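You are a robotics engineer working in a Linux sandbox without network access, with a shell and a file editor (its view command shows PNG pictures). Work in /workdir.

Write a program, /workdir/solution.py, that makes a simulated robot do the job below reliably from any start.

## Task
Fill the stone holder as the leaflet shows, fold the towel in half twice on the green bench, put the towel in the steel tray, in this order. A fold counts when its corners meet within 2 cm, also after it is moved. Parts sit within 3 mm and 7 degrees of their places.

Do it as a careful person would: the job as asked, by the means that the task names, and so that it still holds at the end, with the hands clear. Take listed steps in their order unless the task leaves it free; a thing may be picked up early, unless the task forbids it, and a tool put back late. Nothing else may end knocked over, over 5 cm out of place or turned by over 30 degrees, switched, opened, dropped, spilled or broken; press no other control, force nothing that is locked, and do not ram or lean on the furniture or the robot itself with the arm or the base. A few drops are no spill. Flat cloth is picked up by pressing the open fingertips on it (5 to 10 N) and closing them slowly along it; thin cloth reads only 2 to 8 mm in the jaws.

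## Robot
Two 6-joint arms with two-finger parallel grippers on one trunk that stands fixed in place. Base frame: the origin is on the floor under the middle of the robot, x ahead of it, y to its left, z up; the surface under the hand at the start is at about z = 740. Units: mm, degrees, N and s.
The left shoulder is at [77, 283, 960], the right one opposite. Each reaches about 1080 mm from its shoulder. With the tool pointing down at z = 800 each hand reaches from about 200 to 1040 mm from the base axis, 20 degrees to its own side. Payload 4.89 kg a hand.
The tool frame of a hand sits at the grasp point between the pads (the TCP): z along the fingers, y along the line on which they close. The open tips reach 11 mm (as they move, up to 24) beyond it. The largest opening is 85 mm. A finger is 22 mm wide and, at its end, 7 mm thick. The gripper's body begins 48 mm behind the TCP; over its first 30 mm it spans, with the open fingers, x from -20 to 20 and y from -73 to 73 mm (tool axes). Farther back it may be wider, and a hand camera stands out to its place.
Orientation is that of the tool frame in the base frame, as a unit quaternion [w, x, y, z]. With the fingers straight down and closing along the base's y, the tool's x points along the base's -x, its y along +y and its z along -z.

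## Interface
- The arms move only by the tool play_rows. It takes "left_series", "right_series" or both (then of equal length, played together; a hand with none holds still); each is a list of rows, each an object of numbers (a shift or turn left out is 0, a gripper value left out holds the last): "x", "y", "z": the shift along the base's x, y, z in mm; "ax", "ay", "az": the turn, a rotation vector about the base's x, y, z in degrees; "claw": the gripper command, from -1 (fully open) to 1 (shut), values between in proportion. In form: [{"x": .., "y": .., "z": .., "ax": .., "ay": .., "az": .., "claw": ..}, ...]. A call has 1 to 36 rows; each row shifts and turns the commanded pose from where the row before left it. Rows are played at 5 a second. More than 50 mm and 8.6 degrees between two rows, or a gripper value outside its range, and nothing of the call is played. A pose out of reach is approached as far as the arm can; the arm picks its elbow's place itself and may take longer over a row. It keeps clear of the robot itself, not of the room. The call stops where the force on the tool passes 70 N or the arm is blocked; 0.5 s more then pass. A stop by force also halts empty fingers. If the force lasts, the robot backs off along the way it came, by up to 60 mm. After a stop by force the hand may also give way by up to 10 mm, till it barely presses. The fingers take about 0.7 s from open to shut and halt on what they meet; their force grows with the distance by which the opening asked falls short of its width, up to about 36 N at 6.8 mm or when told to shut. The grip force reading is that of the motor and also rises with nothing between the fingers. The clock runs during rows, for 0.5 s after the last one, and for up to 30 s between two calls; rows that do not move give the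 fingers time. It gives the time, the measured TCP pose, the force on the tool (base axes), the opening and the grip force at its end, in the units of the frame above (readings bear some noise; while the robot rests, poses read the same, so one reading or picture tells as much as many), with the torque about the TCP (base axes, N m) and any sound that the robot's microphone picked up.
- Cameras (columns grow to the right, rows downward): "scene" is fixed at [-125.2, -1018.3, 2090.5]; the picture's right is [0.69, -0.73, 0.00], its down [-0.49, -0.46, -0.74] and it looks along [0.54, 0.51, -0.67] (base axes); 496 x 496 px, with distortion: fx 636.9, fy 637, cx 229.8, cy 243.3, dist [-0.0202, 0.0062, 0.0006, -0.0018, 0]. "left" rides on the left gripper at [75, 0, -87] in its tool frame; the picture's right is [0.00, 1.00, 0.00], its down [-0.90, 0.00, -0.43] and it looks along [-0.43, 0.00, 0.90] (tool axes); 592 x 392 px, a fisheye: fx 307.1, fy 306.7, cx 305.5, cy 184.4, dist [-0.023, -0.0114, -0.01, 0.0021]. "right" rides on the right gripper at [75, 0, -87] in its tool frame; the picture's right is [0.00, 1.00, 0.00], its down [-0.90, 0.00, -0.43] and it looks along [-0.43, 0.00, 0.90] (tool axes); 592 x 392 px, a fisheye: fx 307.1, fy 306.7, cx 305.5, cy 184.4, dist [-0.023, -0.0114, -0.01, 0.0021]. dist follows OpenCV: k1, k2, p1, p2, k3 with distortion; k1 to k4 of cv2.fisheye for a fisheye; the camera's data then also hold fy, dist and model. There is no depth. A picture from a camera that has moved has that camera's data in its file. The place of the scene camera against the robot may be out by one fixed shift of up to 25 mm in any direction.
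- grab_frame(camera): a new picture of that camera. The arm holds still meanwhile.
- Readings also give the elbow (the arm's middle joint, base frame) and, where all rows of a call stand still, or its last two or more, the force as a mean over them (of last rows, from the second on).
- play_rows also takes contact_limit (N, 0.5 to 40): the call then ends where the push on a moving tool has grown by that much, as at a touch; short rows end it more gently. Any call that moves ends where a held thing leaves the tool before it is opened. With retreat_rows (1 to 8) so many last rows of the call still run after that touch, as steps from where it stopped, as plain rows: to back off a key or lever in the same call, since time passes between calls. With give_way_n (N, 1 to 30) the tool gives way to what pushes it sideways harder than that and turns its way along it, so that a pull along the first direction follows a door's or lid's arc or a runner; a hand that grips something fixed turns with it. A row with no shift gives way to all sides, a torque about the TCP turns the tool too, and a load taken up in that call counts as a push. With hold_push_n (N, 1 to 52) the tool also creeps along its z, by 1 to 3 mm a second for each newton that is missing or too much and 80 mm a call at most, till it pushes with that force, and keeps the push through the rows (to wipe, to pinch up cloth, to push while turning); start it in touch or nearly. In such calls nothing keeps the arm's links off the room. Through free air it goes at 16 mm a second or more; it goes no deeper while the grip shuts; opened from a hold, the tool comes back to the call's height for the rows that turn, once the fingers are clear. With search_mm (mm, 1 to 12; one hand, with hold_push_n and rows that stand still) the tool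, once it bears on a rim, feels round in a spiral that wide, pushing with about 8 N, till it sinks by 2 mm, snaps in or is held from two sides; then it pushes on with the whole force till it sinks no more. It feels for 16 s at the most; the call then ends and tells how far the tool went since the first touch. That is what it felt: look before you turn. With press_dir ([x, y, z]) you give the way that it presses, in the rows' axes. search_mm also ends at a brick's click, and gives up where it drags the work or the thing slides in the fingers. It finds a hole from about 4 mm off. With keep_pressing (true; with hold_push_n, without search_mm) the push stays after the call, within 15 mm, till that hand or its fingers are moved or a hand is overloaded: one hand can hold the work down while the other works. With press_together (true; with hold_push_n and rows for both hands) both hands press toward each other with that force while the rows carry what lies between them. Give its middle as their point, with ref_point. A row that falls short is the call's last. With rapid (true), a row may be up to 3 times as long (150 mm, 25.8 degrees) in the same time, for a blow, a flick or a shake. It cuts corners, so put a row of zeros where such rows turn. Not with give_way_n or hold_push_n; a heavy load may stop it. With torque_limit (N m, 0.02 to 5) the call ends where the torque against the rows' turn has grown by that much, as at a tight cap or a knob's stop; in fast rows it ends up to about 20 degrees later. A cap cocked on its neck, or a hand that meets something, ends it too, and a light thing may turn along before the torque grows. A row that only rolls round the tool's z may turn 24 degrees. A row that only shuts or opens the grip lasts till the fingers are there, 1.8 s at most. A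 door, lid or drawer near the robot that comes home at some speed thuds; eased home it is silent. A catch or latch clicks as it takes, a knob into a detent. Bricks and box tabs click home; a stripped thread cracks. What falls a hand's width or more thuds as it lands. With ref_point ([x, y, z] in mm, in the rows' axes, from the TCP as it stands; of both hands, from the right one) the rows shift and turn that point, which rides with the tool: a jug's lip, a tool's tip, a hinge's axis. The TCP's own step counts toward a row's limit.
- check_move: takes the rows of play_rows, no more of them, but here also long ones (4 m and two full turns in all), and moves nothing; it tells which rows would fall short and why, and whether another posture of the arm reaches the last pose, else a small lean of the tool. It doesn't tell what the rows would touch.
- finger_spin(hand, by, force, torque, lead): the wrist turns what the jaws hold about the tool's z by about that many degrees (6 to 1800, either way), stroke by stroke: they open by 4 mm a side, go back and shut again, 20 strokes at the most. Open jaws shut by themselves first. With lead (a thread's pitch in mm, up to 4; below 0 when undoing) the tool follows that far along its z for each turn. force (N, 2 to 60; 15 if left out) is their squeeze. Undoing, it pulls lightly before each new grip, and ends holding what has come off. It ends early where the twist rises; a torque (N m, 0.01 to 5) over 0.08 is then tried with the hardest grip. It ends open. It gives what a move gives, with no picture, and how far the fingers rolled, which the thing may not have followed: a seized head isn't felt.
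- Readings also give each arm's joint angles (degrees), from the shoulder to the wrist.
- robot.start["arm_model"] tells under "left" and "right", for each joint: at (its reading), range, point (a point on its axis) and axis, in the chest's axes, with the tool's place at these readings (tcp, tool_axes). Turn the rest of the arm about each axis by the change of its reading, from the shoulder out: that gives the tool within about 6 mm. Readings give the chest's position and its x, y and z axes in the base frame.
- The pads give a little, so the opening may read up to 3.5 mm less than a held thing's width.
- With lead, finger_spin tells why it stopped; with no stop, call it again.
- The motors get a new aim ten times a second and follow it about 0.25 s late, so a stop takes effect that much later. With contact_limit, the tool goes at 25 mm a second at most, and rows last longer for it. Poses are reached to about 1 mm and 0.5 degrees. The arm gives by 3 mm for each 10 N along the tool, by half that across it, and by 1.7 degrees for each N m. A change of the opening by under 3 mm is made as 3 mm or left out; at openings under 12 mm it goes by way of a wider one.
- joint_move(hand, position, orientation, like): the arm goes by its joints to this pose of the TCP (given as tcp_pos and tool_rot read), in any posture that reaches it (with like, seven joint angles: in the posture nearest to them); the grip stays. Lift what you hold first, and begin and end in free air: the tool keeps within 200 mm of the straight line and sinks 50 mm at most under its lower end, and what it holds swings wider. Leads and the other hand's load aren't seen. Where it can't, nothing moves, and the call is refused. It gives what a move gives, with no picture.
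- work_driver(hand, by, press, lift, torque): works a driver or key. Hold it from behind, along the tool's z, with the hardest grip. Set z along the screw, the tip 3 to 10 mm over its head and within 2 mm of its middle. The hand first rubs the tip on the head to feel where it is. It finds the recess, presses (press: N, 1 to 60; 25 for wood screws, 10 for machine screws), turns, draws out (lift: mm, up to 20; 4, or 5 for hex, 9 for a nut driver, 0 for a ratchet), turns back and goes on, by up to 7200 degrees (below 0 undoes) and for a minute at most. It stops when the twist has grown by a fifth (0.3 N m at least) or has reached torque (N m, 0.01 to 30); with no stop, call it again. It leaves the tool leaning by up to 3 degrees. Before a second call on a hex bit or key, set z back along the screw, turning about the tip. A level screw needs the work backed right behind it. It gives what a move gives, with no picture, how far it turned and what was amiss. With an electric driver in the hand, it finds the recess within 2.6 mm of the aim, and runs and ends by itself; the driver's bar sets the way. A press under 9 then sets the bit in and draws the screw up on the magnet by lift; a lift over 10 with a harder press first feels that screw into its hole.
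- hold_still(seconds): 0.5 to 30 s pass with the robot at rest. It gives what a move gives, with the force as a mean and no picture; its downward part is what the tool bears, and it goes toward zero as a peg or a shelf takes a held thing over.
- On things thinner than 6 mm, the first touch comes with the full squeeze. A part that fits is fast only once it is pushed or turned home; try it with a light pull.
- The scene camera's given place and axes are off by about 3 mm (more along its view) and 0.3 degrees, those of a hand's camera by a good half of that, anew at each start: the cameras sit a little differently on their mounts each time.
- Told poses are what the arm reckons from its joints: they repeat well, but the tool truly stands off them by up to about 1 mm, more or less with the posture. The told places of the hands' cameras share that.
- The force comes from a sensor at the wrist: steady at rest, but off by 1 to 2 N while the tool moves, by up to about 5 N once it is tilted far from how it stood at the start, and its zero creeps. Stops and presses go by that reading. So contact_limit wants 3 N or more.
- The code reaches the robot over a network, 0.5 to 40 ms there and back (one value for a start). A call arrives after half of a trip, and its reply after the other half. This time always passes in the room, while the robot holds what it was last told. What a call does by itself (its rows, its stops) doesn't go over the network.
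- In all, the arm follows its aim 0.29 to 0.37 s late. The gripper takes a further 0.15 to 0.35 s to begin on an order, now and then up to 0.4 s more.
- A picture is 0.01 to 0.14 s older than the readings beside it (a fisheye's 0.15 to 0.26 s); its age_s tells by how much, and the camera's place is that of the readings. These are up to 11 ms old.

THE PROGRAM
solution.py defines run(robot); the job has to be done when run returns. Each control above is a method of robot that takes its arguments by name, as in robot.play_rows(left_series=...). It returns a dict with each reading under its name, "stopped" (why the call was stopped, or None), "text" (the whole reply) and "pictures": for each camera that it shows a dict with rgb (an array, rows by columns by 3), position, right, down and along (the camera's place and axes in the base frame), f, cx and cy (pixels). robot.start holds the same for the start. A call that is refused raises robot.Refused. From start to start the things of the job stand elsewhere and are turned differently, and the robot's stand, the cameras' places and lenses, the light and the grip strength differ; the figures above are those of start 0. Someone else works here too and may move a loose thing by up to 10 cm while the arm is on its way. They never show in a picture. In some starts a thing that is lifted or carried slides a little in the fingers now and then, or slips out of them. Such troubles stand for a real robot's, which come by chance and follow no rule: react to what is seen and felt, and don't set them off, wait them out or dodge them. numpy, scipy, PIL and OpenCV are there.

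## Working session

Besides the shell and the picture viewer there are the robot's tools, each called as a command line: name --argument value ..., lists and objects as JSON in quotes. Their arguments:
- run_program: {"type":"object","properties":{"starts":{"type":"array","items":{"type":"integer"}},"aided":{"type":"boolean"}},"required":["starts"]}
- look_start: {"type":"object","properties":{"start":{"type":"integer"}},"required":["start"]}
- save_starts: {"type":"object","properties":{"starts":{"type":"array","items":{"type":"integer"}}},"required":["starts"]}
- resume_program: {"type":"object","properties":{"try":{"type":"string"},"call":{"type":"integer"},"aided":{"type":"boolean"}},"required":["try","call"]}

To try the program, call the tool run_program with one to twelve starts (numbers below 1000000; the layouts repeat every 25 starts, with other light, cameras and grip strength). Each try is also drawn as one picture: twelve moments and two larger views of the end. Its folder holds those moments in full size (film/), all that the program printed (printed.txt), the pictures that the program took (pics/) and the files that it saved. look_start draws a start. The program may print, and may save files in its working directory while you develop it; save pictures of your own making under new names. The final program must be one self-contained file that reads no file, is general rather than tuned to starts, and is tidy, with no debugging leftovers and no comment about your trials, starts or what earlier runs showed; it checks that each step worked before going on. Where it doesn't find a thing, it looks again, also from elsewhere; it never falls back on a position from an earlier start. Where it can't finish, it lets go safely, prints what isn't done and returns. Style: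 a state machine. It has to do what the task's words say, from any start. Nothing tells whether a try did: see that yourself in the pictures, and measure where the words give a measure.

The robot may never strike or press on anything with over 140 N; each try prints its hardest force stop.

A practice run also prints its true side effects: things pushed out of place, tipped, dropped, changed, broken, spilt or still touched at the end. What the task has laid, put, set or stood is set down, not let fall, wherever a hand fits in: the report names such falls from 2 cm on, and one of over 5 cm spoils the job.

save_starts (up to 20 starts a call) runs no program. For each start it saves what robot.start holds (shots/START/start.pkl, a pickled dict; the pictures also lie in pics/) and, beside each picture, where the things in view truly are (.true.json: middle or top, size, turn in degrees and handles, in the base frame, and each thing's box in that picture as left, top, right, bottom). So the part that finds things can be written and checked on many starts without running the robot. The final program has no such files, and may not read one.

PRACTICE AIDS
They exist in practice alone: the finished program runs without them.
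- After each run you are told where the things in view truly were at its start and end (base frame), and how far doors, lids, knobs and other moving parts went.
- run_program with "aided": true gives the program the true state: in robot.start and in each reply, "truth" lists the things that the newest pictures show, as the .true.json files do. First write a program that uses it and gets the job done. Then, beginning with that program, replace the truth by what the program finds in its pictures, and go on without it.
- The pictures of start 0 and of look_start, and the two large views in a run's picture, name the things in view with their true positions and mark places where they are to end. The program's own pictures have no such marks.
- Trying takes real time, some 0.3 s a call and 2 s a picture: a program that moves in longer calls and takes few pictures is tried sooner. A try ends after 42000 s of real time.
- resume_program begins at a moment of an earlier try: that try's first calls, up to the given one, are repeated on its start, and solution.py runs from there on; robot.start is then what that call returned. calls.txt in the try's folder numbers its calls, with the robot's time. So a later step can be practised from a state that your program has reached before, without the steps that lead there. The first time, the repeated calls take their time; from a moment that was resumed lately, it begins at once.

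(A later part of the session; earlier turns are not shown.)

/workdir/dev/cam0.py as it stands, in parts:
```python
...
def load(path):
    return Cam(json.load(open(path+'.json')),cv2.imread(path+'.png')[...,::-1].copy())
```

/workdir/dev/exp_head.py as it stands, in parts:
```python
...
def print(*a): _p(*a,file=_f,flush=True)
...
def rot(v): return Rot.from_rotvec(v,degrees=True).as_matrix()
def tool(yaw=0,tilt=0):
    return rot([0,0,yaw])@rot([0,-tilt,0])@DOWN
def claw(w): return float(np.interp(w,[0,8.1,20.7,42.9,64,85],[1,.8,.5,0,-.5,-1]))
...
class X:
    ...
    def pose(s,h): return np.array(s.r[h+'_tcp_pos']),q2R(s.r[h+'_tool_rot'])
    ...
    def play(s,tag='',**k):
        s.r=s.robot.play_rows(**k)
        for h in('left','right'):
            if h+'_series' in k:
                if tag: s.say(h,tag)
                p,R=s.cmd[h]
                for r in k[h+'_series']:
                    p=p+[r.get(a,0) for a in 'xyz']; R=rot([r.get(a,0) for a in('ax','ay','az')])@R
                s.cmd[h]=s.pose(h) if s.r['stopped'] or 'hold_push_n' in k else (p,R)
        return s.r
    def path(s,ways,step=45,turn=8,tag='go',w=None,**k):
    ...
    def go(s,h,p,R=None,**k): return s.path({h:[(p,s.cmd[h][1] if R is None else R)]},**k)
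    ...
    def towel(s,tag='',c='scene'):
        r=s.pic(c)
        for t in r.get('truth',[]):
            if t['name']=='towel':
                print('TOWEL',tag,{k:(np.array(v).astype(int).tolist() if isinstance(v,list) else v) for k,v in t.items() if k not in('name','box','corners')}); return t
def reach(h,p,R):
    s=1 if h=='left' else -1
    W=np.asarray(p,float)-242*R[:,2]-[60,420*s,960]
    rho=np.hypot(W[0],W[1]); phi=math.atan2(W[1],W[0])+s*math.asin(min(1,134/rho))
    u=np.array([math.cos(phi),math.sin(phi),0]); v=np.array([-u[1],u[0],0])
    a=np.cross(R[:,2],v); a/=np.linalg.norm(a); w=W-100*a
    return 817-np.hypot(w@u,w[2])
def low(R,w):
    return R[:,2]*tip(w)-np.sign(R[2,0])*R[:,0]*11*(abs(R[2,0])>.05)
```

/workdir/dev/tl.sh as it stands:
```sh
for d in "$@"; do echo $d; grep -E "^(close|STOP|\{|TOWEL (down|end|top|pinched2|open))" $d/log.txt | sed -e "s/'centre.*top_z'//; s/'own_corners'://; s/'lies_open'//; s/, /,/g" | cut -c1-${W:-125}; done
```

```bash
cd /workdir
for d in runs/011*; do echo $d; grep -E "^(close|lift|hang|laid|STOP|\{|TOWEL (down|end|lift|hang|open))" $d/log.txt | sed -e "s/'centre.*top_z'//; s/'own_corners'://; s/'lies_open'//; s/, /,/g" | cut -c1-110; done; ls runs/011_start6/pics | grep png
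```

```text
runs/011_start31
{'side': 45}
close l [856.4 241.3 765.4] [  0.1   0.1 -89.9] w 2.1 g 27.8 F [1.1,-0.7,5.6]  t 14.6
close r [852.4  16.8 765.5] [-0.4 -0.5 89. ] w 2.1 g 28.3 F [0.0,-1.0,6.4]  t 14.6
lift l [856.  241.5 862.5] [  0.1   0.1 -89.9] w 2.1 g 27.3 F [0.4,-0.2,0.1]  t 16.3
lift r [851.3  16.9 861.9] [-0.3 -0.4 89.1] w 2.1 g 27.7 F [-0.7,-0.5,0.4]  t 16.3
TOWEL lift {: 853.0, [[747,292,741],[739,-22,741],[960,-29,741],[966,286,741]],: 0.6}
hang l [857.7 241.4 922.2] [  0.1   0.1 -89.9] w 2.1 g 28.5 F [0.2,-0.2,0.0]  t 18.2
hang r [853.1  15.9 911.3] [ 0.1 -0.4 89.5] w 2.1 g 28.1 F [0.1,-0.6,0.2]  t 18.2
TOWEL hang {: 912.0, [[825,293,741],[808,-22,741],[900,-24,741],[891,290,742]],: 0.24}
laid l [667.4 241.5 763.1] [ 26.8 -26.8 -86.9] w 3.6 g 27.1 F [29.9,1.5,48.2]  t 22.6
laid r [666.7  16.2 761.9] [-27.2 -28.2  86.3] w 6.8 g 25.7 F [34.6,-1.8,60.0]  t 22.6
TOWEL down {: 758.0, [[754,291,741],[755,-24,741],[844,-28,741],[843,290,742]],: 0.49}
TOWEL open {: 756.0, [[734,291,741],[725,-26,741],[813,-32,741],[824,286,742]],: 0.5}
TOWEL end1 {: 756.0, [[734,291,741],[725,-26,741],[813,-32,741],[824,286,742]],: 0.5}
runs/011_start56
{'w': 30,'tilt': 0}
close l [856.  265.4 765.2] [  0.1  -0.4 -90. ] w 2.4 g 17.5 F [-0.1,-0.6,5.4]  t 18.7
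close r [855.8  -5.7 765.5] [-0.1 -0.3 89.8] w 2.4 g 17.6 F [-1.6,-0.6,6.9]  t 18.7
lift l [855.9 266.1 861.8] [  0.1   0.1 -90. ] w 2.4 g 17.5 F [0.3,-0.6,-0.2]  t 20.4
lift r [855.6  -5.9 862.5] [ 0.  -0.1 89.8] w 2.4 g 17.9 F [0.5,-0.3,-0.2]  t 20.4
TOWEL lift {: 852.0, [[740,289,741],[744,-25,741],[967,-27,741],[971,287,742]],: 0.62}
hang l [858.6 265.8 942.2] [  0.1   0.1 -90. ] w 2.4 g 17.5 F [0.2,-0.7,-0.3]  t 22.5
hang r [856.8  -6.5 933.4] [ 0.  -0.1 89.8] w 2.4 g 17.8 F [0.2,0.1,-0.3]  t 22.5
TOWEL hang {: 928.0, [[860,295,754],[869,-21,745],[872,-25,745],[872,291,754]],: 0.12}
laid l [670.  265.7 765.9] [  0.5  -0.3 -90. ] w 2.4 g 17.3 F [3.9,-0.4,12.8]  t 26.8
laid r [671.5  -5.5 766.8] [-1.1 -1.5 89.8] w 2.8 g 18.0 F [7.3,-0.2,26.8]  t 26.8
TOWEL down {: 757.0, [[832,282,741],[816,-36,741],[811,-43,743],[836,276,743]],: 0.49}
TOWEL open {: 759.0, [[837,275,741],[804,-42,741],[798,-48,743],[840,268,743]],: 0.5}
TOWEL end1 {: 759.0, [[837,275,741],[804,-42,741],[798,-48,743],[840,268,743]],: 0.5}
runs/011_start6
{}
close l [856.9 265.5 765.1] [  0.    0.  -89.8] w 2.4 g 42.6 F [-0.9,0.3,5.9]  t 13.3
close r [855.6  -5.3 765.2] [ 0.  -0.3 90. ] w 2.4 g 42.9 F [0.4,1.3,5.1]  t 13.3
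lift l [855.8 265.3 861.9] [ -0.1   0.  -89.8] w 2.4 g 42.7 F [0.4,0.5,-0.9]  t 14.9
lift r [855.1  -5.4 861.8] [ 0.1  0.1 90. ] w 2.4 g 43.3 F [0.1,0.2,-0.4]  t 14.9
TOWEL lift {: 852.0, [[745,291,741],[742,-24,741],[967,-27,741],[967,288,742]],: 0.61}
hang l [858.6 265.2 942.2] [ -0.1   0.1 -90.1] w 2.4 g 42.5 F [0.2,-0.1,-0.3]  t 17.2
hang r [857.   -5.6 933.4] [ 0.1 -0.1 90. ] w 2.4 g 43.2 F [0.1,0.5,-0.1]  t 17.2
TOWEL hang {: 932.0, [[861,294,755],[867,-21,745],[875,-24,745],[869,291,756]],: 0.1}
laid l [658.7 265.6 763.4] [ 24.4 -24.3 -87.7] w 2.1 g 43.1 F [10.0,-0.4,13.4]  t 21.4
laid r [661.6  -5.8 763.2] [-25.1 -25.6  87.4] w 2.1 g 43.1 F [17.3,-0.6,28.3]  t 21.4
TOWEL down {: 755.0, [[835,294,741],[838,-25,741],[839,-29,743],[835,290,743]],: 0.5}
TOWEL open {: 749.0, [[835,294,741],[838,-24,741],[839,-28,743],[836,290,743]],: 0.5}
TOWEL end1 {: 749.0, [[835,294,741],[838,-24,741],[839,-28,743],[836,290,743]],: 0.5}
runs/011_start81
{'w': 55,'side': 30,'drag': 0}
close l [855.5 255.9 766. ] [  0.1  -0.1 -89.8] w 2.7 g 32.1 F [0.8,-1.8,5.5]  t 18.1
close r [855.6   4.5 765.6] [ 0.1 -0.1 90.3] w 3.2 g 14.5 F [-0.1,0.7,5.6]  t 18.1
lift l [854.8 255.8 862.9] [ -0.1   0.1 -89.8] w 2.7 g 31.8 F [0.0,0.1,0.2]  t 19.8
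lift r [854.9   4.9 861.5] [ 0.1  0.  90.2] w 3.2 g 13.7 F [-0.2,-0.2,-0.3]  t 19.8
TOWEL lift {: 854.0, [[761,294,741],[745,-20,741],[949,-29,741],[952,285,741]],: 0.53}
hang l [830.1 255.9 962. ] [ -0.    0.1 -90.2] w 2.7 g 32.2 F [0.1,-0.4,0.1]  t 22.5
hang r [829.3   5.  961. ] [-0.1  0.4 89.8] w 3.2 g 14.1 F [0.4,-0.3,-0.5]  t 22.5
TOWEL hang {: 953.0, [[850,291,789],[813,-22,788],[847,-30,792],[865,281,793]],: 0.13}
laid l [658.7 256.1 777.1] [ 23.5 -23.4 -88.1] w 2.7 g 32.0 F [-0.1,-0.5,1.2]  t 26.7
laid r [658.1   4.6 776.2] [-23.8 -23.2  87.6] w 3.2 g 14.1 F [-1.0,-1.7,-1.4]  t 26.7
TOWEL down {: 770.0, [[804,291,741],[770,-20,741],[805,-24,741],[813,283,743]],: 0.42}
TOWEL open {: 767.0, [[804,291,741],[770,-20,741],[805,-24,741],[813,283,743]],: 0.43}
TOWEL end1 {: 767.0, [[804,291,741],[770,-20,741],[805,-24,741],[813,283,743]],: 0.43}
000_left.png
000_right.png
000_scene.png
001_scene.png
003_left.png
004_right.png
012_scene.png
014_scene.png
016_scene.png
019_scene.png
021_left.png
```

```bash
cd /workdir; python tmp/sheet.py tmp/a.png 3 0.85 runs/011_start6/pics/{003_left,012_scene,014_scene,021_left}.png runs/011_start81/pics/{014_scene,021_left}.png; cat tmp/sheet.py
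```

```text
import cv2, numpy as np, sys
def sheet(files, cols, out, scale=1.0):
    ims=[cv2.imread(f) if isinstance(f,str) else f for f in files]
    ims=[cv2.resize(i,None,fx=scale,fy=scale,interpolation=cv2.INTER_AREA if scale<1 else cv2.INTER_CUBIC) for i in ims]
    h=max(i.shape[0] for i in ims); w=max(i.shape[1] for i in ims)
    rows=(len(ims)+cols-1)//cols
    S=np.zeros((rows*h,cols*w,3),np.uint8)
    for k,i in enumerate(ims):
        S[(k//cols)*h:(k//cols)*h+i.shape[0],(k%cols)*w:(k%cols)*w+i.shape[1]]=i
    cv2.imwrite(out,S)
if __name__=='__main__':
    sheet(sys.argv[4:],int(sys.argv[2]),sys.argv[1],float(sys.argv[3]))
```

View /workdir/tmp/a.png

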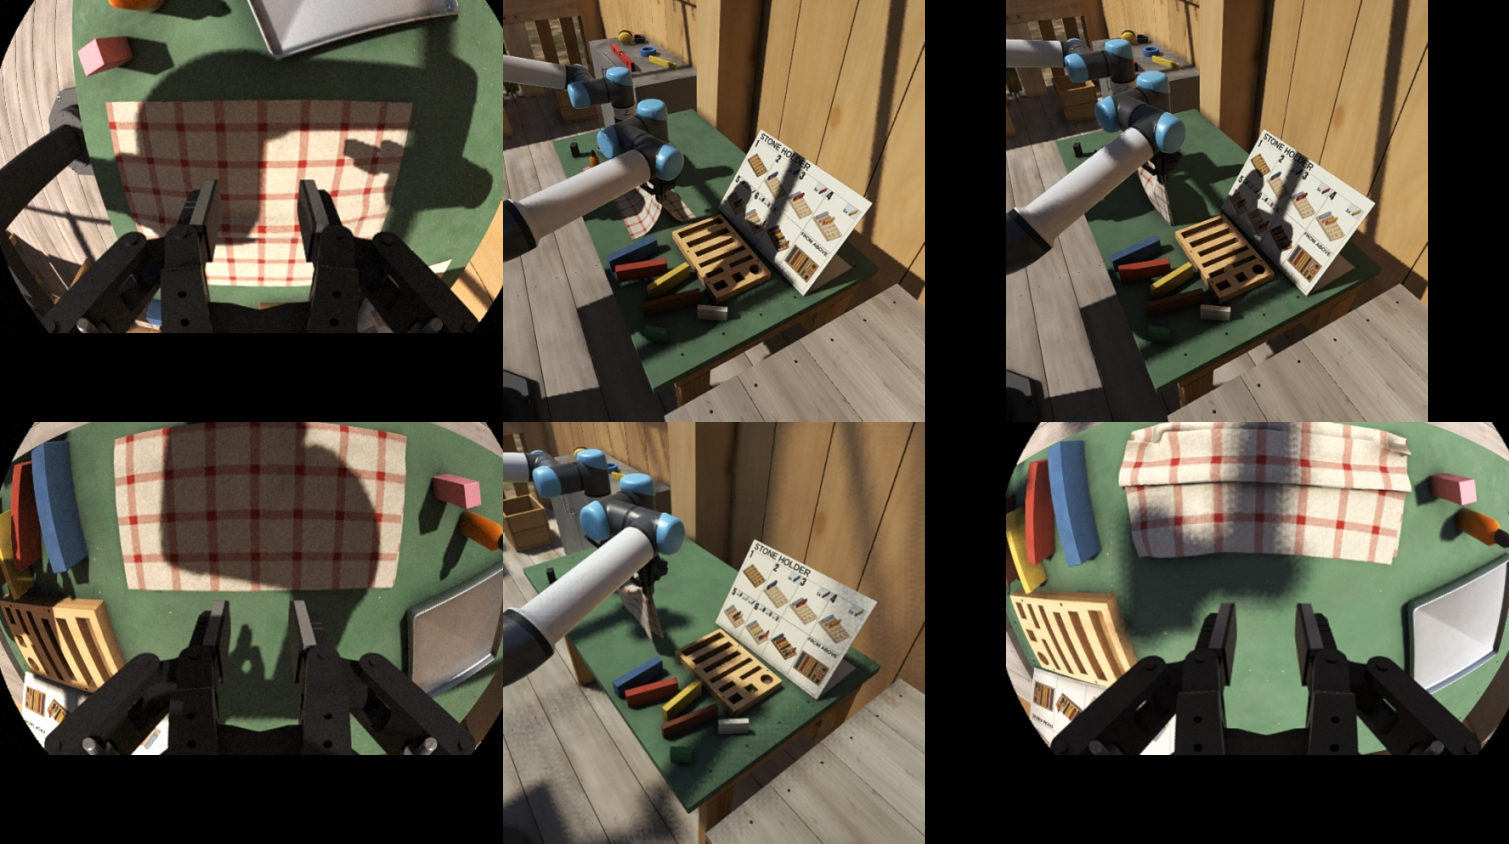

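```bash
cd /workdir; grep -n "short" runs/011_start6/calls.txt | head -3; python - <<'EOF'
import json,glob,numpy as np
for k in range(25):
    T={}
    for c in('scene','left','right'):
        for t in json.load(open(f'shots/{k}/pics/000_{c}.true.json'))['things']: T[t['name']]=t
    b=np.array(T['green bench']['top'][:2]); tr=T.get('cloth tray'); tw=T.get('towel')
    print(k,b,'tray',None if not tr else (np.array(tr['top'][:2])-b,tr['yaw']),'towel',None if not tw else (np.array(tw['own_corners'])[:,:2]-b).astype(int).tolist())
EOF
```

```text
Traceback (most recent call last):
  File "<stdin>", line 6, in <module>
KeyError: 'green bench'
```

```bash
cd /workdir; cat runs/011_start6/calls.txt | cut -c1-200 | head -30; grep -E "TOWEL end1" runs/011_start6/log.txt
```

```text
1 0.6 s grab_frame
2 3.7 s play_rows
3 4.3 s grab_frame
4 4.3 s grab_frame
5 5.3 s play_rows
6 6.6 s play_rows
7 8.4 s play_rows
8 13.3 s play_rows
9 14.9 s play_rows
10 15.5 s grab_frame
11 17.2 s play_rows
12 17.8 s grab_frame
13 21.4 s play_rows
14 22.0 s grab_frame
15 25.0 s play_rows
16 26.8 s play_rows
17 27.4 s grab_frame
18 30.5 s play_rows
19 31.1 s grab_frame
TOWEL end1 {'centre': [752, 131, 742], 'top_z': 749.0, 'own_corners': [[835, 294, 741], [838, -24, 741], [839, -28, 743], [836, 290, 743]], 'lies_open': 0.5}
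```

```bash
cd /workdir; cat > dev/truth.py <<'EOF'
import json,glob,numpy as np,os
def layout(k):
    T={}
    for s in range(k%25,200,25):
        for c in('scene','left','right'):
            f=f'/workdir/shots/{s}/pics/000_{c}.true.json'
            if os.path.exists(f):
                for t in json.load(open(f))['things']: T.setdefault(t['name'],t)
    return T
EOF
python - <<'EOF'
import sys; sys.path.insert(0,'/workdir/dev')
from truth import *
for k in range(25):
    T=layout(k); tr=T.get('cloth tray'); tw=T.get('towel')
    print(k,T.get('green bench',{}).get('top'),'tray',None if not tr else (tr['top'][:2],tr['yaw']),'towel',None if not tw else (np.array(tw['own_corners'])[:,:2]).astype(int).tolist())
EOF
```

```text
0 [985.0, 80.0, 740.0] tray ([972.0, 396.0], -90.0) towel [[678, 236], [678, -76], [1033, -75], [1033, 236]]
1 [935.0, 80.0, 740.0] tray ([902.0, 448.0], -78.0) towel [[628, 236], [628, -76], [983, -75], [983, 236]]
2 [935.0, 30.0, 740.0] tray ([869.0, 341.0], -81.0) towel [[628, 186], [628, -126], [983, -125], [983, 186]]
3 [935.0, 30.0, 740.0] tray ([913.0, 381.0], -69.0) towel [[628, 186], [628, -126], [983, -125], [983, 186]]
4 [935.0, -20.0, 740.0] tray ([911.0, 319.0], -77.0) towel [[628, 136], [628, -176], [983, -174], [983, 136]]
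5 [985.0, 130.0, 740.0] tray ([916.0, 452.0], -82.0) towel [[678, 286], [678, -26], [1033, -24], [1033, 286]]
6 [985.0, 130.0, 740.0] tray ([934.0, 474.0], -68.0) towel [[678, 286], [678, -26], [1033, -25], [1033, 286]]
7 [935.0, 80.0, 740.0] tray ([813.0, 446.0], -117.0) towel [[652, 260], [661, -52], [1015, -41], [1006, 270]]
8 [935.0, -20.0, 740.0] tray ([876.0, 325.0], -103.0) towel [[628, 136], [628, -176], [983, -174], [983, 136]]
9 [935.0, 80.0, 740.0] tray ([921.0, 396.0], -108.0) towel [[590, 193], [637, -111], [989, -57], [940, 250]]
10 [935.0, 80.0, 740.0] tray ([945.0, 387.0], -94.0) towel [[628, 236], [628, -76], [983, -74], [983, 236]]
11 [935.0, -20.0, 740.0] tray ([915.0, 362.0], -102.0) towel [[626, 150], [625, -162], [980, -162], [980, 149]]
12 [935.0, 80.0, 740.0] tray ([881.0, 447.0], -77.0) towel [[628, 236], [628, -76], [983, -74], [983, 236]]
13 [935.0, -20.0, 740.0] tray ([927.0, 337.0], -84.0) towel [[616, 175], [601, -136], [955, -152], [970, 158]]
14 [935.0, 130.0, 740.0] tray ([914.0, 455.0], -98.0) towel [[628, 286], [628, -26], [983, -25], [983, 286]]
15 [935.0, -20.0, 740.0] tray ([926.0, 354.0], -110.0) towel [[627, 175], [595, -135], [949, -170], [980, 139]]
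16 [985.0, 30.0, 740.0] tray ([907.0, 396.0], -84.0) towel [[652, 214], [654, -97], [1009, -95], [1007, 216]]
17 [985.0, 30.0, 740.0] tray ([919.0, 339.0], -100.0) towel [[678, 186], [678, -126], [1033, -125], [1033, 186]]
18 [935.0, -20.0, 740.0] tray ([926.0, 314.0], -113.0) towel [[610, 156], [621, -156], [975, -143], [965, 168]]
19 [935.0, -20.0, 740.0] tray ([929.0, 306.0], -63.0) towel [[628, 136], [628, -176], [983, -175], [983, 136]]
20 [935.0, 30.0, 740.0] tray ([896.0, 381.0], -89.0) towel [[615, 205], [623, -107], [978, -97], [970, 213]]
21 [935.0, 80.0, 740.0] tray ([906.0, 462.0], -73.0) towel [[667, 261], [665, -52], [1021, -56], [1024, 256]]
22 [935.0, -20.0, 740.0] tray ([843.0, 287.0], -95.0) towel [[628, 136], [628, -176], [983, -175], [983, 136]]
23 [935.0, 180.0, 740.0] tray ([886.0, 551.0], -102.0) towel [[641, 358], [643, 46], [998, 50], [995, 360]]
24 [985.0, 30.0, 740.0] tray ([933.0, 391.0], -59.0) towel [[678, 186], [678, -126], [1033, -125], [1033, 186]]
```

```bash
cd /workdir; python - <<'EOF'
s=open('dev/exp_head.py').read()
s=s.replace("s.cmd[h]=s.pose(h) if s.r['stopped'] or 'hold_push_n' in k else (p,R)","""off=np.linalg.norm(p-s.pose(h)[0])
                if off>8 and not s.r['stopped'] and 'hold_push_n' not in k: print('SHORT',h,off.round(),p.round(),s.r['text'][-250:])
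                s.cmd[h]=s.pose(h) if s.r['stopped'] or 'hold_push_n' in k or off>8 else (p,R)""")
open('dev/exp_head.py','w').write(s)
EOF
cat > dev/exp_mid.py <<'EOF'
KEYS=[605.3]+[672.3, 624.1, 514.5, 622.4, 625.7, 618.6, 559.6]
def variant(robot): return int(np.argmin(np.abs(np.array(KEYS)-robot.start['left_tcp_pos'][0])))
def pinch(x,spec,w,force=6,n=6):
    P={h:np.array(c,float)-low(R,w) for h,(c,R,s) in spec.items()}
    x.path({h:[(P[h]+[0,0,60],spec[h][1])] for h in spec},w=w,tag='')
    x.path({h:[(P[h]+[0,0,7],spec[h][1])] for h in spec},step=25,tag='')
    x.play('press',**{h+'_series':[{}]*6 for h in spec},hold_push_n=force,press_dir=[0,0,-1])
    x.play('close',**{h+'_series':[dict(claw=float(v),x=spec[h][2][0]/n,y=spec[h][2][1]/n) for v in np.linspace(claw(w),1,n+1)[1:]]+[{}]*2 for h in spec},hold_push_n=force,press_dir=[0,0,-1])
S={'left':1,'right':-1}
def hang_lay(x,hands,a0,end,a1,L,slope=1.3,tilt=28,rel=10,floor=741,step=20,hi=35,name=''):
    # a0: heading of the closing line now, a1: at the end; end: xy of the pinch line's middle
    G={h:x.cmd[h][0]+x.cmd[h][1][:,2]*24 for h in hands}; R0={h:x.cmd[h][1] for h in hands}
    m=np.mean([G[h] for h in hands],0); d=rot([0,0,a1])[:,0]
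    def way(h,c,z,a,t):
        Q=rot([0,0,a-a0]); ax=rot([0,0,a])[:,1]; R=rot(-t*ax)@Q@R0[h]
        off=Q@(G[h]-m); p=np.array([c[0]+off[0],c[1]+off[1],floor+z+off[2]])-R[:,2]*24
        if reach(h,p,R)<12: print('REACH',h,p.round(),round(reach(h,p,R)))
        return p,R
    end=np.r_[end[:2],0]; top=L+18; c0=end+d*slope*(top-rel)
    x.path({h:[way(h,m,L*.5,a0,0),way(h,m,L*.8,a0,10),way(h,m,top+10,a0,25)] for h in hands},step=30,tag='lift')
    n=max(1,round(abs(a1-a0)/22))
    x.path({h:[way(h,m+(c0-m)*k/n,top+10,a0+(a1-a0)*k/n,25+(hi-25)*k/n) for k in range(1,n+1)] for h in hands},step=25,tag='hang'); x.towel('hang'+name)
    x.path({h:[way(h,c0,top,a1,hi),way(h,end,rel,a1,tilt)] for h in hands},step=step,tag='laid'); x.towel('down'+name)
    x.path({h:[way(h,end,rel+6,a1,tilt)] for h in hands},w=30,tag='')
    x.play('',**{h+'_series':[{}]*3 for h in hands})
    x.path({h:[way(h,end-d*22,rel+45,a1,tilt),way(h,end-d*22,120,a1,tilt)] for h in hands},step=25,tag='')
def fold1(x,C,w=40,side=20,xe=680,**k):
    M={'left':(C[0]+C[3])/2,'right':(C[1]+C[2])/2}
    u=M['left']-M['right']; u[2]=0; W=np.linalg.norm(u); u/=W; a=math.degrees(math.atan2(-u[0],u[1]))
    x.path({h:[(M[h]-S[h]*side*u+[0,0,130],tool(a-90*S[h]))] for h in S},tag='',w=w)
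    pinch(x,{h:(M[h]-S[h]*side*u,tool(a-90*S[h]),np.zeros(3)) for h in S},w)
    yc=C[:,1].mean()
    hang_lay(x,list(S),a,[xe,yc],0,183-w/2,name='1',**k)
    x.path({'left':[([800,yc,930],tool())],'right':[([560,yc-150,950],tool(0,25))]},tag=''); return x.towel('end1','left')
def fold2(x,C,w=40,side=20,xe=700,force=7,tn=25,**k):
    A=(C[0]+C[3])/2; B=(C[1]+C[2])/2; u=A-B; u[2]=0; u/=np.linalg.norm(u); a=math.degrees(math.atan2(-u[0],u[1])); d=np.array([u[1],-u[0],0])
    o=(A+B)/2; o[2]=743
    spec={'left':(o-d*side,tool(a,0),np.zeros(3)),'right':(o-d*(178-side),tool(a,tn),np.zeros(3))}
    x.path({h:[(spec[h][0]+[0,0,130],spec[h][1])] for h in S},tag='',w=w)
    pinch(x,spec,w,force)
    hang_lay(x,list(S),a-90,[xe,o[1]],0,159-w/2,name='2',floor=743,**k)
    x.path({'right':[([520,o[1]-250,950],tool(0,25))]},tag='');x.path({'left':[([820,o[1],930],tool())]},tag=''); return x.towel('end2','left')
def carry(x,t,tray,w=44,over=20,force=7,**k):
    Q=np.array(t['corners'],float); print('rect',Q.tolist()); Q=Q[np.argsort(Q[:,0])]; n=Q[:2][np.argsort(Q[:2,1])]
    u=n[1]-n[0]; u[2]=0; u/=np.linalg.norm(u); a=math.degrees(math.atan2(-u[0],u[1])); d=np.array([u[1],-u[0],0])
    c=n.mean(0)+d*over; c[2]=747
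    x.go('left',c+[0,0,130],tool(a-90),tag='',w=w)
    pinch(x,{'left':(c,tool(a-90),np.zeros(3))},w,force)
    a1=(tray['yaw']+45)%90-45; e=np.array(tray['top'])-rot([0,0,a1])[:,0]*62
    hang_lay(x,['left'],a,e,a1,150,name='3',floor=749,hi=40,**k)
    x.go('left',np.array(tray['top'])+[-20,0,170],tool(0,25),tag=''); return x.towel('end3','left')
def thing(r,name): return next((t for t in r['truth'] if t['name']==name),None)
EOF
cat dev/exp_head.py dev/exp_mid.py > solution.py; cat >> solution.py <<'EOF'
def run(robot):
    x=X(robot); t=x.towel('start'); C=np.array(t['own_corners']); tray=thing(robot.start,'cloth tray')
    v=[dict(),dict(slope=1.15),dict(w=32),dict(slope=1.4,tilt=15)][variant(robot)]
    print(v); t=fold1(x,C,**v); t=fold2(x,np.array(t['own_corners']),**v); carry(x,t,tray,slope=1.15,tilt=22)
EOF
cat > dev/tl.sh <<'EOF'
for d in "$@"; do echo $d; grep -E "^(close|SHORT|REACH|STOP|\{|TOWEL (${T:-down|end}))" $d/log.txt | sed -e "s/'centre.*top_z'//; s/'own_corners'://; s/'lies_open'//; s/, /,/g; s/^\(close .\).* w /\1 w /" | cut -c1-${W:-110}; done
EOF
```

```text
(no output)
```

run_program --starts '[6,31,56,81]' --aided true

```text
start 6: the program ran to its end; ended at 86 s after 47 calls; force stops 0; side effects: none; picture: runs/012_start6/film.png
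truly, at the start (base frame, mm): coarse water stone middle [720.0, -101.0, 765.0], turned -85.0 degrees; medium water stone middle [722.0, -172.0, 765.0], turned -106.0 degrees; fine water stone middle [773.0, -241.0, 765.0], turned -79.0 degrees; leather strop middle [753.0, -305.0, 763.0], turned -100.0 degrees; long slip stone middle [829.0, -379.0, 762.0], turned 56.0 degrees; short slip stone middle [682.0, -367.0, 762.0], turned -128.0 degrees; rubbing stone middle [699.0, 555.0, 767.0], turned 157.0 degrees; polishing bar middle [706.0, 342.0, 770.0], turned 109.0 degrees; honing oil flask middle [745.0, 397.0, 790.0], turned 76.0 degrees; towel middle [855.0, 130.0, 742.0], its own corners [[678.0, 286.0, 741.0], [678.0, -26.0, 741.0], [1033.0, -25.0, 741.0], [1033.0, 286.0, 742.0]], 96% lying open; green bench top [985.0, 130.0, 740.0], turned -90.0 degrees; cloth tray top [934.0, 474.0, 744.0], turned -68.0 degrees
truly, at the end (base frame, mm): coarse water stone middle [720.0, -101.0, 765.0], turned -85.0 degrees; medium water stone middle [722.0, -172.0, 765.0], turned -106.0 degrees; fine water stone middle [773.0, -241.0, 765.0], turned -79.0 degrees; leather strop middle [753.0, -305.0, 763.0], turned -100.0 degrees; long slip stone middle [829.0, -379.0, 762.0], turned 56.0 degrees; short slip stone middle [682.0, -367.0, 762.0], turned -128.0 degrees; rubbing stone middle [699.0, 555.0, 767.0], turned 157.0 degrees; polishing bar middle [706.0, 342.0, 770.0], turned 109.0 degrees; honing oil flask middle [745.0, 397.0, 790.0], turned 76.0 degrees; towel middle [965.0, 441.0, 760.0], its own corners [[1046.0, 317.0, 741.0], [1028.0, 322.0, 753.0], [964.0, 538.0, 755.0], [934.0, 542.0, 745.0]], 26% lying open; green bench top [985.0, 130.0, 740.0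], turned -90.0 degrees; cloth tray top [934.0, 474.0, 744.0], turned -68.0 degrees; steel tray middle [934.0, 474.0, 751.0], turned -68.0 degrees

start 31: the program ran to its end; ended at 105 s after 47 calls; force stops 0; side effects: none; picture: runs/012_start31/film.png
truly, at the start (base frame, mm): coarse water stone middle [720.0, -101.0, 765.0], turned -85.0 degrees; medium water stone middle [722.0, -172.0, 765.0], turned -106.0 degrees; fine water stone middle [773.0, -241.0, 765.0], turned -79.0 degrees; leather strop middle [753.0, -305.0, 763.0], turned -100.0 degrees; long slip stone middle [829.0, -379.0, 762.0], turned 56.0 degrees; short slip stone middle [682.0, -367.0, 762.0], turned -128.0 degrees; rubbing stone middle [699.0, 555.0, 767.0], turned 157.0 degrees; polishing bar middle [706.0, 342.0, 770.0], turned 109.0 degrees; honing oil flask middle [745.0, 397.0, 790.0], turned 76.0 degrees; towel middle [855.0, 130.0, 742.0], its own corners [[678.0, 286.0, 741.0], [678.0, -26.0, 741.0], [1033.0, -25.0, 741.0], [1033.0, 286.0, 742.0]], 96% lying open; green bench top [985.0, 130.0, 740.0], turned -90.0 degrees; cloth tray top [934.0, 474.0, 744.0], turned -68.0 degrees; steel tray middle [934.0, 474.0, 751.0], turned -68.0 degrees
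truly, at the end (base frame, mm): coarse water stone middle [720.0, -101.0, 765.0], turned -85.0 degrees; medium water stone middle [722.0, -172.0, 765.0], turned -106.0 degrees; fine water stone middle [773.0, -241.0, 765.0], turned -79.0 degrees; leather strop middle [753.0, -305.0, 763.0], turned -100.0 degrees; long slip stone middle [829.0, -379.0, 762.0], turned 56.0 degrees; short slip stone middle [682.0, -367.0, 762.0], turned -128.0 degrees; rubbing stone middle [699.0, 555.0, 767.0], turned 157.0 degrees; polishing bar middle [706.0, 342.0, 770.0], turned 109.0 degrees; honing oil flask middle [745.0, 397.0, 790.0], turned 76.0 degrees; towel middle [962.0, 451.0, 759.0], its own corners [[958.0, 356.0, 741.0], [984.0, 320.0, 773.0], [971.0, 546.0, 756.0], [985.0, 526.0, 752.0]], 27% lying open; green bench top [985.0, 130.0, 740.0], turned -90.0 degrees; cloth tray top [934.0, 474.0, 744.0], turned -68.0 degrees; steel tray middle [934.0, 474.0, 751.0], turned -68.0 degrees

start 56: the program ran to its end; ended at 106 s after 47 calls; force stops 0; side effects: none; picture: runs/012_start56/film.png
truly, at the start (base frame, mm): coarse water stone middle [720.0, -101.0, 765.0], turned -85.0 degrees; medium water stone middle [722.0, -172.0, 765.0], turned -106.0 degrees; fine water stone middle [773.0, -241.0, 765.0], turned -79.0 degrees; leather strop middle [753.0, -305.0, 763.0], turned -100.0 degrees; long slip stone middle [829.0, -379.0, 762.0], turned 56.0 degrees; short slip stone middle [682.0, -367.0, 762.0], turned -128.0 degrees; rubbing stone middle [699.0, 555.0, 767.0], turned 157.0 degrees; polishing bar middle [706.0, 342.0, 770.0], turned 109.0 degrees; honing oil flask middle [745.0, 397.0, 790.0], turned 76.0 degrees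; towel middle [855.0, 130.0, 742.0], its own corners [[678.0, 286.0, 741.0], [678.0, -26.0, 741.0], [1033.0, -25.0, 741.0], [1033.0, 286.0, 742.0]], 96% lying open; green bench top [985.0, 130.0, 740.0], turned -90.0 degrees; cloth tray top [934.0, 474.0, 744.0], turned -68.0 degrees
truly, at the end (base frame, mm): coarse water stone middle [720.0, -101.0, 765.0], turned -85.0 degrees; medium water stone middle [722.0, -172.0, 765.0], turned -106.0 degrees; fine water stone middle [773.0, -241.0, 765.0], turned -79.0 degrees; leather strop middle [753.0, -305.0, 763.0], turned -100.0 degrees; long slip stone middle [829.0, -379.0, 762.0], turned 56.0 degrees; short slip stone middle [682.0, -367.0, 762.0], turned -128.0 degrees; rubbing stone middle [699.0, 555.0, 767.0], turned 157.0 degrees; polishing bar middle [706.0, 342.0, 770.0], turned 109.0 degrees; honing oil flask middle [745.0, 397.0, 790.0], turned 76.0 degrees; towel middle [960.0, 446.0, 758.0], its own corners [[970.0, 328.0, 741.0], [1070.0, 333.0, 741.0], [975.0, 552.0, 748.0], [979.0, 547.0, 746.0]], 29% lying open; green bench top [985.0, 130.0, 740.0], turned -90.0 degrees; cloth tray top [934.0, 474.0, 744.0], turned -68.0 degrees; steel tray middle [934.0, 474.0, 751.0], turned -68.0 degrees

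start 81: the program ran to its end; ended at 107 s after 47 calls; force stops 0; side effects: none; picture: runs/012_start81/film.png
truly, at the start (base frame, mm): coarse water stone middle [720.0, -101.0, 765.0], turned -85.0 degrees; medium water stone middle [722.0, -172.0, 765.0], turned -106.0 degrees; fine water stone middle [773.0, -241.0, 765.0], turned -79.0 degrees; leather strop middle [753.0, -305.0, 763.0], turned -100.0 degrees; long slip stone middle [829.0, -379.0, 762.0], turned 56.0 degrees; short slip stone middle [682.0, -367.0, 762.0], turned -128.0 degrees; rubbing stone middle [699.0, 555.0, 767.0], turned 157.0 degrees; polishing bar middle [706.0, 342.0, 770.0], turned 109.0 degrees; honing oil flask middle [745.0, 397.0, 790.0], turned 76.0 degrees; towel middle [855.0, 130.0, 742.0], its own corners [[678.0, 286.0, 741.0], [678.0, -26.0, 741.0], [1033.0, -25.0, 741.0], [1033.0, 286.0, 742.0]], 96% lying open; green bench top [985.0, 130.0, 740.0], turned -90.0 degrees; cloth tray top [934.0, 474.0, 744.0], turned -68.0 degrees
truly, at the end (base frame, mm): coarse water stone middle [720.0, -101.0, 765.0], turned -85.0 degrees; medium water stone middle [722.0, -172.0, 765.0], turned -106.0 degrees; fine water stone middle [773.0, -241.0, 765.0], turned -79.0 degrees; leather strop middle [753.0, -305.0, 763.0], turned -100.0 degrees; long slip stone middle [829.0, -379.0, 762.0], turned 56.0 degrees; short slip stone middle [682.0, -367.0, 762.0], turned -128.0 degrees; rubbing stone middle [699.0, 555.0, 767.0], turned 157.0 degrees; polishing bar middle [706.0, 342.0, 770.0], turned 109.0 degrees; honing oil flask middle [745.0, 397.0, 790.0], turned 76.0 degrees; towel middle [934.0, 485.0, 753.0], its own corners [[969.0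, 592.0, 747.0], [973.0, 592.0, 751.0], [911.0, 587.0, 745.0], [969.0, 592.0, 745.0]], 24% lying open; green bench top [985.0, 130.0, 740.0], turned -90.0 degrees; cloth tray top [934.0, 474.0, 744.0], turned -68.0 degrees; steel tray middle [934.0, 474.0, 751.0], turned -68.0 degrees
```

```bash
cd /workdir; T=end bash dev/tl.sh runs/012*
```

```text
runs/012_start31
{'slope': 1.15}
close l w 2.9 g 10.6 F [-0.2,0.0,5.9]  t 21.9
close r w 2.5 g 22.3 F [-1.1,-1.2,5.3]  t 21.9
TOWEL end1 {: 758.0, [[843,293,741],[843,-25,741],[844,-30,743],[845,288,743]],: 0.5}
close l w 6.8 g 3.3 F [-2.2,0.8,7.8]  t 53.0
close r w 3.2 g 25.9 F [2.4,-0.7,6.3]  t 53.0
TOWEL end2 {: 768.0, [[792,97,741],[878,126,742],[844,202,741],[814,199,741]],: 0.29}
close l w 8.0 g 27.9 F [1.3,0.2,6.1]  t 86.1
TOWEL end3 {: 788.0, [[958,356,741],[984,320,773],[971,546,756],[985,526,752]],: 0.27}
runs/012_start56
{'w': 32}
close l w 2.4 g 39.3 F [-0.7,-0.4,6.1]  t 11.1
close r w 2.4 g 38.9 F [-1.2,-0.4,6.7]  t 11.1
TOWEL end1 {: 754.0, [[844,292,741],[844,-26,741],[844,-31,743],[846,287,743]],: 0.5}
close l w 2.1 g 38.7 F [-0.2,-1.4,6.9]  t 47.8
close r w 5.6 g 7.9 F [0.7,-2.3,6.1]  t 47.8
TOWEL end2 {: 775.0, [[793,67,741],[908,56,742],[846,220,742],[843,212,741]],: 0.33}
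close l w 5.9 g 5.1 F [0.6,-1.8,6.2]  t 85.7
TOWEL end3 {: 790.0, [[970,328,741],[1070,333,741],[975,552,748],[979,547,746]],: 0.29}
runs/012_start6
{}
close l w 2.4 g 35.1 F [-0.9,0.0,5.5]  t 11.8
close r w 2.4 g 42.2 F [0.0,1.5,6.3]  t 11.8
TOWEL end1 {: 753.0, [[844,292,741],[843,-26,741],[843,-30,743],[846,287,743]],: 0.5}
close l w 2.4 g 36.9 F [-1.9,0.0,7.2]  t 36.3
close r w 2.4 g 37.8 F [3.6,0.2,6.7]  t 36.3
TOWEL end2 {: 765.0, [[858,185,741],[888,125,765],[847,205,745],[846,208,741]],: 0.3}
close l w 2.1 g 25.7 F [-0.2,-0.6,8.0]  t 67.0
TOWEL end3 {: 810.0, [[1046,317,741],[1028,322,753],[964,538,755],[934,542,745]],: 0.26}
runs/012_start81
{'slope': 1.4,'tilt': 15}
close l w 2.4 g 37.2 F [-0.6,0.0,6.1]  t 16.2
close r w 2.4 g 14.1 F [-0.9,0.0,6.1]  t 16.2
TOWEL end1 {: 751.0, [[843,293,741],[843,-25,741],[844,-30,743],[845,288,743]],: 0.5}
close l w 8.3 g 6.5 F [1.1,-0.2,6.8]  t 47.8
close r w 2.7 g 30.8 F [-1.8,-2.4,8.1]  t 47.8
TOWEL end2 {: 758.0, [[845,219,741],[849,218,747],[843,222,746],[832,224,741]],: 0.26}
close l w 3.6 g 13.1 F [0.0,-1.2,7.2]  t 87.7
TOWEL end3 {: 781.0, [[969,592,747],[973,592,751],[911,587,745],[969,592,745]],: 0.24}
```

```bash
cd /workdir
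sed -n 10,20p runs/012_start6/calls.txt
cat dev/exp_head.py dev/exp_mid.py > solution.py; cat >> solution.py <<'EOF'
def trial(x,c,R,w,force,steps,shift=0,tag=''):
    P=np.array(c,float)-low(R,w); h='left'
    x.go(h,P+[0,0,40],R,w=w,tag=''); x.go(h,P+[0,0,6],R,tag='')
    k=dict(hold_push_n=force,press_dir=[0,0,-1])
    x.play('',left_series=[{}]*8,**k)
    ws=list(np.linspace(w,13,steps+1)[1:])+[0] if steps else [0]
    x.play('',left_series=[dict(claw=claw(v),y=shift*(p-v)/2) for p,v in zip([w]+ws,ws)]+[{}]*4,**k)
    print('T',tag,dict(w=w,f=force,steps=steps,shift=shift),'->',x.r['left_width'],x.r['left_grip_force'],x.r['left_tcp_pos'][2],x.r['left_contact_force'])
    x.towel('shut'); 
    ws=list(np.linspace(13,w,4))
    x.play('',left_series=[dict(claw=claw(v),y=-shift*(v-p)/2) for p,v in zip([0]+ws,ws)]+[{}]*2,**k)
    x.go(h,P+[0,0,60],R,tag=''); x.towel('reopened')
def run(robot):
    x=X(robot)
    for y,w,f,st,sh in[(130,40,15,4,0),(60,40,25,4,0),(200,40,3,4,0),(100,40,10,0,0),(165,60,10,6,0),(30,40,10,4,1),(230,40,10,4,-1),(130,28,15,3,0)]:
        trial(x,[822,y,743],tool(),w,f,st,sh,y)
EOF
```

```text
10 19.1 s play_rows
11 19.7 s grab_frame
12 21.2 s play_rows
13 22.4 s play_rows
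14 24.1 s play_rows
15 27.1 s play_rows
16 27.7 s grab_frame
17 29.4 s play_rows
18 30.4 s play_rows
19 31.7 s play_rows
20 33.5 s play_rows
```

resume_program --try "012_start6" --call 15 --aided true

```text
start 6: the program ran to its end; ended at 164 s after 64 calls; force stops 0; side effects: none; picture: runs/013_start6/film.png
truly, at the start (base frame, mm): coarse water stone middle [720.0, -101.0, 765.0], turned -85.0 degrees; medium water stone middle [722.0, -172.0, 765.0], turned -106.0 degrees; fine water stone middle [773.0, -241.0, 765.0], turned -79.0 degrees; leather strop middle [753.0, -305.0, 763.0], turned -100.0 degrees; long slip stone middle [829.0, -379.0, 762.0], turned 56.0 degrees; short slip stone middle [682.0, -367.0, 762.0], turned -128.0 degrees; rubbing stone middle [699.0, 555.0, 767.0], turned 157.0 degrees; polishing bar middle [706.0, 342.0, 770.0], turned 109.0 degrees; honing oil flask middle [745.0, 397.0, 790.0], turned 76.0 degrees; towel middle [855.0, 130.0, 742.0], its own corners [[678.0, 286.0, 741.0], [678.0, -26.0, 741.0], [1033.0, -25.0, 741.0], [1033.0, 286.0, 742.0]], 96% lying open; green bench top [985.0, 130.0, 740.0], turned -90.0 degrees; cloth tray top [934.0, 474.0, 744.0], turned -68.0 degrees
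truly, at the end (base frame, mm): coarse water stone middle [720.0, -101.0, 765.0], turned -85.0 degrees; medium water stone middle [722.0, -172.0, 765.0], turned -106.0 degrees; fine water stone middle [773.0, -241.0, 765.0], turned -79.0 degrees; leather strop middle [753.0, -305.0, 763.0], turned -100.0 degrees; long slip stone middle [829.0, -379.0, 762.0], turned 56.0 degrees; short slip stone middle [682.0, -367.0, 762.0], turned -128.0 degrees; rubbing stone middle [699.0, 555.0, 767.0], turned 157.0 degrees; polishing bar middle [706.0, 342.0, 770.0], turned 109.0 degrees; honing oil flask middle [745.0, 397.0, 790.0], turned 76.0 degrees; towel middle [794.0, 131.0, 744.0], its own corners [[887.0, 263.0, 741.0], [884.0, 6.0, 741.0], [886.0, 2.0, 743.0], [889.0, 259.0, 743.0]], 46% lying open; green bench top [985.0, 130.0, 740.0], turned -90.0 degrees; cloth tray top [934.0, 474.0, 744.0], turned -68.0 degrees; steel tray middle [934.0, 474.0, 751.0], turned -68.0 degrees
```

```bash
cd /workdir; d=$(ls -d runs/013*); grep -E "^(T |TOWEL|STOP|SHORT)" $d/log.txt | sed -e "s/'centre.*top_z'//; s/'own_corners'://; s/'lies_open'//; s/, /,/g" | cut -c1-120
```

```text
T 130 {'w': 40,'f': 15,'steps': 4,'shift': 0} -> 4.5 5.3 766.0 [1.1,1.2,13.7]
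TOWEL shut {: 758.0, [[866,273,741],[863,-8,741],[863,-12,743],[868,267,743]],: 0.48}
TOWEL reopened {: 753.0, [[862,281,741],[854,-23,741],[854,-27,743],[864,276,744]],: 0.5}
T 60 {'w': 40,'f': 25,'steps': 4,'shift': 0} -> 3.6 42.5 765.7 [0.4,-5.7,23.8]
TOWEL shut {: 761.0, [[868,272,741],[861,-3,741],[863,-6,743],[872,264,743]],: 0.47}
STOP stopped in row 2 (left hand): the held thing left the tool; the commanded pose is now the measured one
TOWEL reopened {: 761.0, [[869,272,741],[863,-5,741],[865,-7,743],[872,265,743]],: 0.48}
T 200 {'w': 40,'f': 3,'steps': 4,'shift': 0} -> 2.1 42.3 765.9 [0.2,-0.1,2.9]
TOWEL shut {: 757.0, [[870,265,741],[864,-10,741],[865,-13,743],[869,251,743]],: 0.47}
TOWEL reopened {: 756.0, [[872,267,741],[864,-10,741],[865,-13,743],[873,263,744]],: 0.49}
T 100 {'w': 40,'f': 10,'steps': 0,'shift': 0} -> 4.8 12.6 765.7 [-0.4,-0.1,6.9]
TOWEL shut {: 759.0, [[878,257,741],[866,-13,741],[868,-16,743],[881,253,743]],: 0.47}
TOWEL reopened {: 755.0, [[874,272,741],[866,-16,741],[867,-18,743],[877,268,744]],: 0.49}
T 165 {'w': 60,'f': 10,'steps': 6,'shift': 0} -> 2.7 43.0 765.5 [0.5,2.0,9.3]
TOWEL shut {: 771.0, [[882,247,741],[871,-9,741],[872,-12,743],[883,233,744]],: 0.43}
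TOWEL reopened {: 765.0, [[874,274,741],[871,-9,741],[872,-12,743],[877,268,743]],: 0.46}
T 30 {'w': 40,'f': 10,'steps': 4,'shift': 1} -> 3.9 12.6 765.7 [0.7,-2.7,10.9]
TOWEL shut {: 762.0, [[874,274,741],[871,25,741],[873,24,743],[877,268,743]],: 0.43}
TOWEL reopened {: 762.0, [[874,274,741],[873,-2,741],[874,-6,743],[877,268,743]],: 0.46}
T 230 {'w': 40,'f': 10,'steps': 4,'shift': -1} -> 2.1 42.8 765.8 [0.7,2.1,9.7]
TOWEL shut {: 763.0, [[876,238,741],[873,-2,741],[874,-6,743],[875,234,747]],: 0.43}
TOWEL reopened {: 758.0, [[877,267,741],[873,-2,741],[874,-6,743],[879,263,744]],: 0.46}
T 130 {'w': 28,'f': 15,'steps': 3,'shift': 0} -> 4.8 7.9 765.4 [0.1,-0.7,14.6]
TOWEL shut {: 770.0, [[887,263,741],[884,6,741],[885,2,743],[889,259,744]],: 0.44}
SHORT left 8.0 [822. 130. 826.] 31.4,19.2,0.0,107.3,148.0,102.4,29.0]
TOWEL reopened {: 765.0, [[887,263,741],[884,6,741],[886,2,743],[889,259,743]],: 0.46}
```

```bash
cd /workdir; T="hang2|down2" bash dev/tl.sh runs/012* | grep -v close; grep -E "^(lift|hang|laid)" runs/012_start6/log.txt | cut -c1-100 | sed -n 7,12p; ls runs/012_start6/pics | grep png | tr '\n' ' '; ls runs/012_start6/film
```

```text
runs/012_start31
{'slope': 1.15}
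TOWEL hang2 {: 919.0, [[801,107,741],[881,114,741],[881,201,759],[847,197,754]],: 0.12}
TOWEL down2 {: 774.0, [[792,97,741],[878,127,742],[844,202,741],[813,199,741]],: 0.28}
runs/012_start56
{'w': 32}
TOWEL hang2 {: 920.0, [[807,77,741],[913,58,742],[912,220,769],[902,210,761]],: 0.15}
TOWEL down2 {: 776.0, [[793,67,741],[908,56,742],[846,220,742],[843,212,741]],: 0.32}
runs/012_start6
{}
TOWEL hang2 {: 917.0, [[893,187,741],[930,95,742],[903,195,765],[880,213,758]],: 0.09}
TOWEL down2 {: 765.0, [[858,185,741],[887,125,765],[846,204,744],[846,208,741]],: 0.29}
runs/012_start81
{'slope': 1.4,'tilt': 15}
TOWEL hang2 {: 915.0, [[905,215,750],[916,211,750],[915,217,762],[899,220,758]],: 0.06}
TOWEL down2 {: 762.0, [[846,217,741],[850,216,747],[845,220,746],[834,223,741]],: 0.25}
lift l [823.2 140.9 925.3] [-25.1  -0.3  -0.1] w 2.4 g 36.2 F [-0.2, 0.0, 0.1]  t 38.4
lift r [685.8 140.6 928.4] [-24.6 -24.3   5.5] w 2.4 g 37.6 F [1.2, 0.6, -0.6]  t 38.4
hang l [877.6 193.9 923. ] [-27.5 -27.5  87. ] w 2.4 g 36.7 F [1.9, -0.2, -0.2]  t 41.4
hang r [875.9  57.2 926.1] [ -7.9 -46.5  93.3] w 2.4 g 37.3 F [1.3, 0.8, 1.3]  t 41.4
laid l [689.2 194.2 767.6] [-22.  -22.1  88.2] w 2.4 g 36.7 F [1.8, -0.7, 0.6]  t 45.3
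laid r [688.4  56.9 772.6] [ -3.  -41.3  92.8] w 2.4 g 38.1 F [3.3, 1.3, 5.9]  t 45.3
000_left.png 000_right.png 000_scene.png 001_scene.png 011_scene.png 013_scene.png 019_left.png 029_scene.png 031_scene.png 038_left.png 049_scene.png 051_scene.png 057_left.png 00_0s.png
01_6s.png
02_12s.png
03_20s.png
04_33s.png
05_41s.png
06_46s.png
07_53s.png
08_67s.png
09_75s.png
10_78s.png
11_86s.png
```

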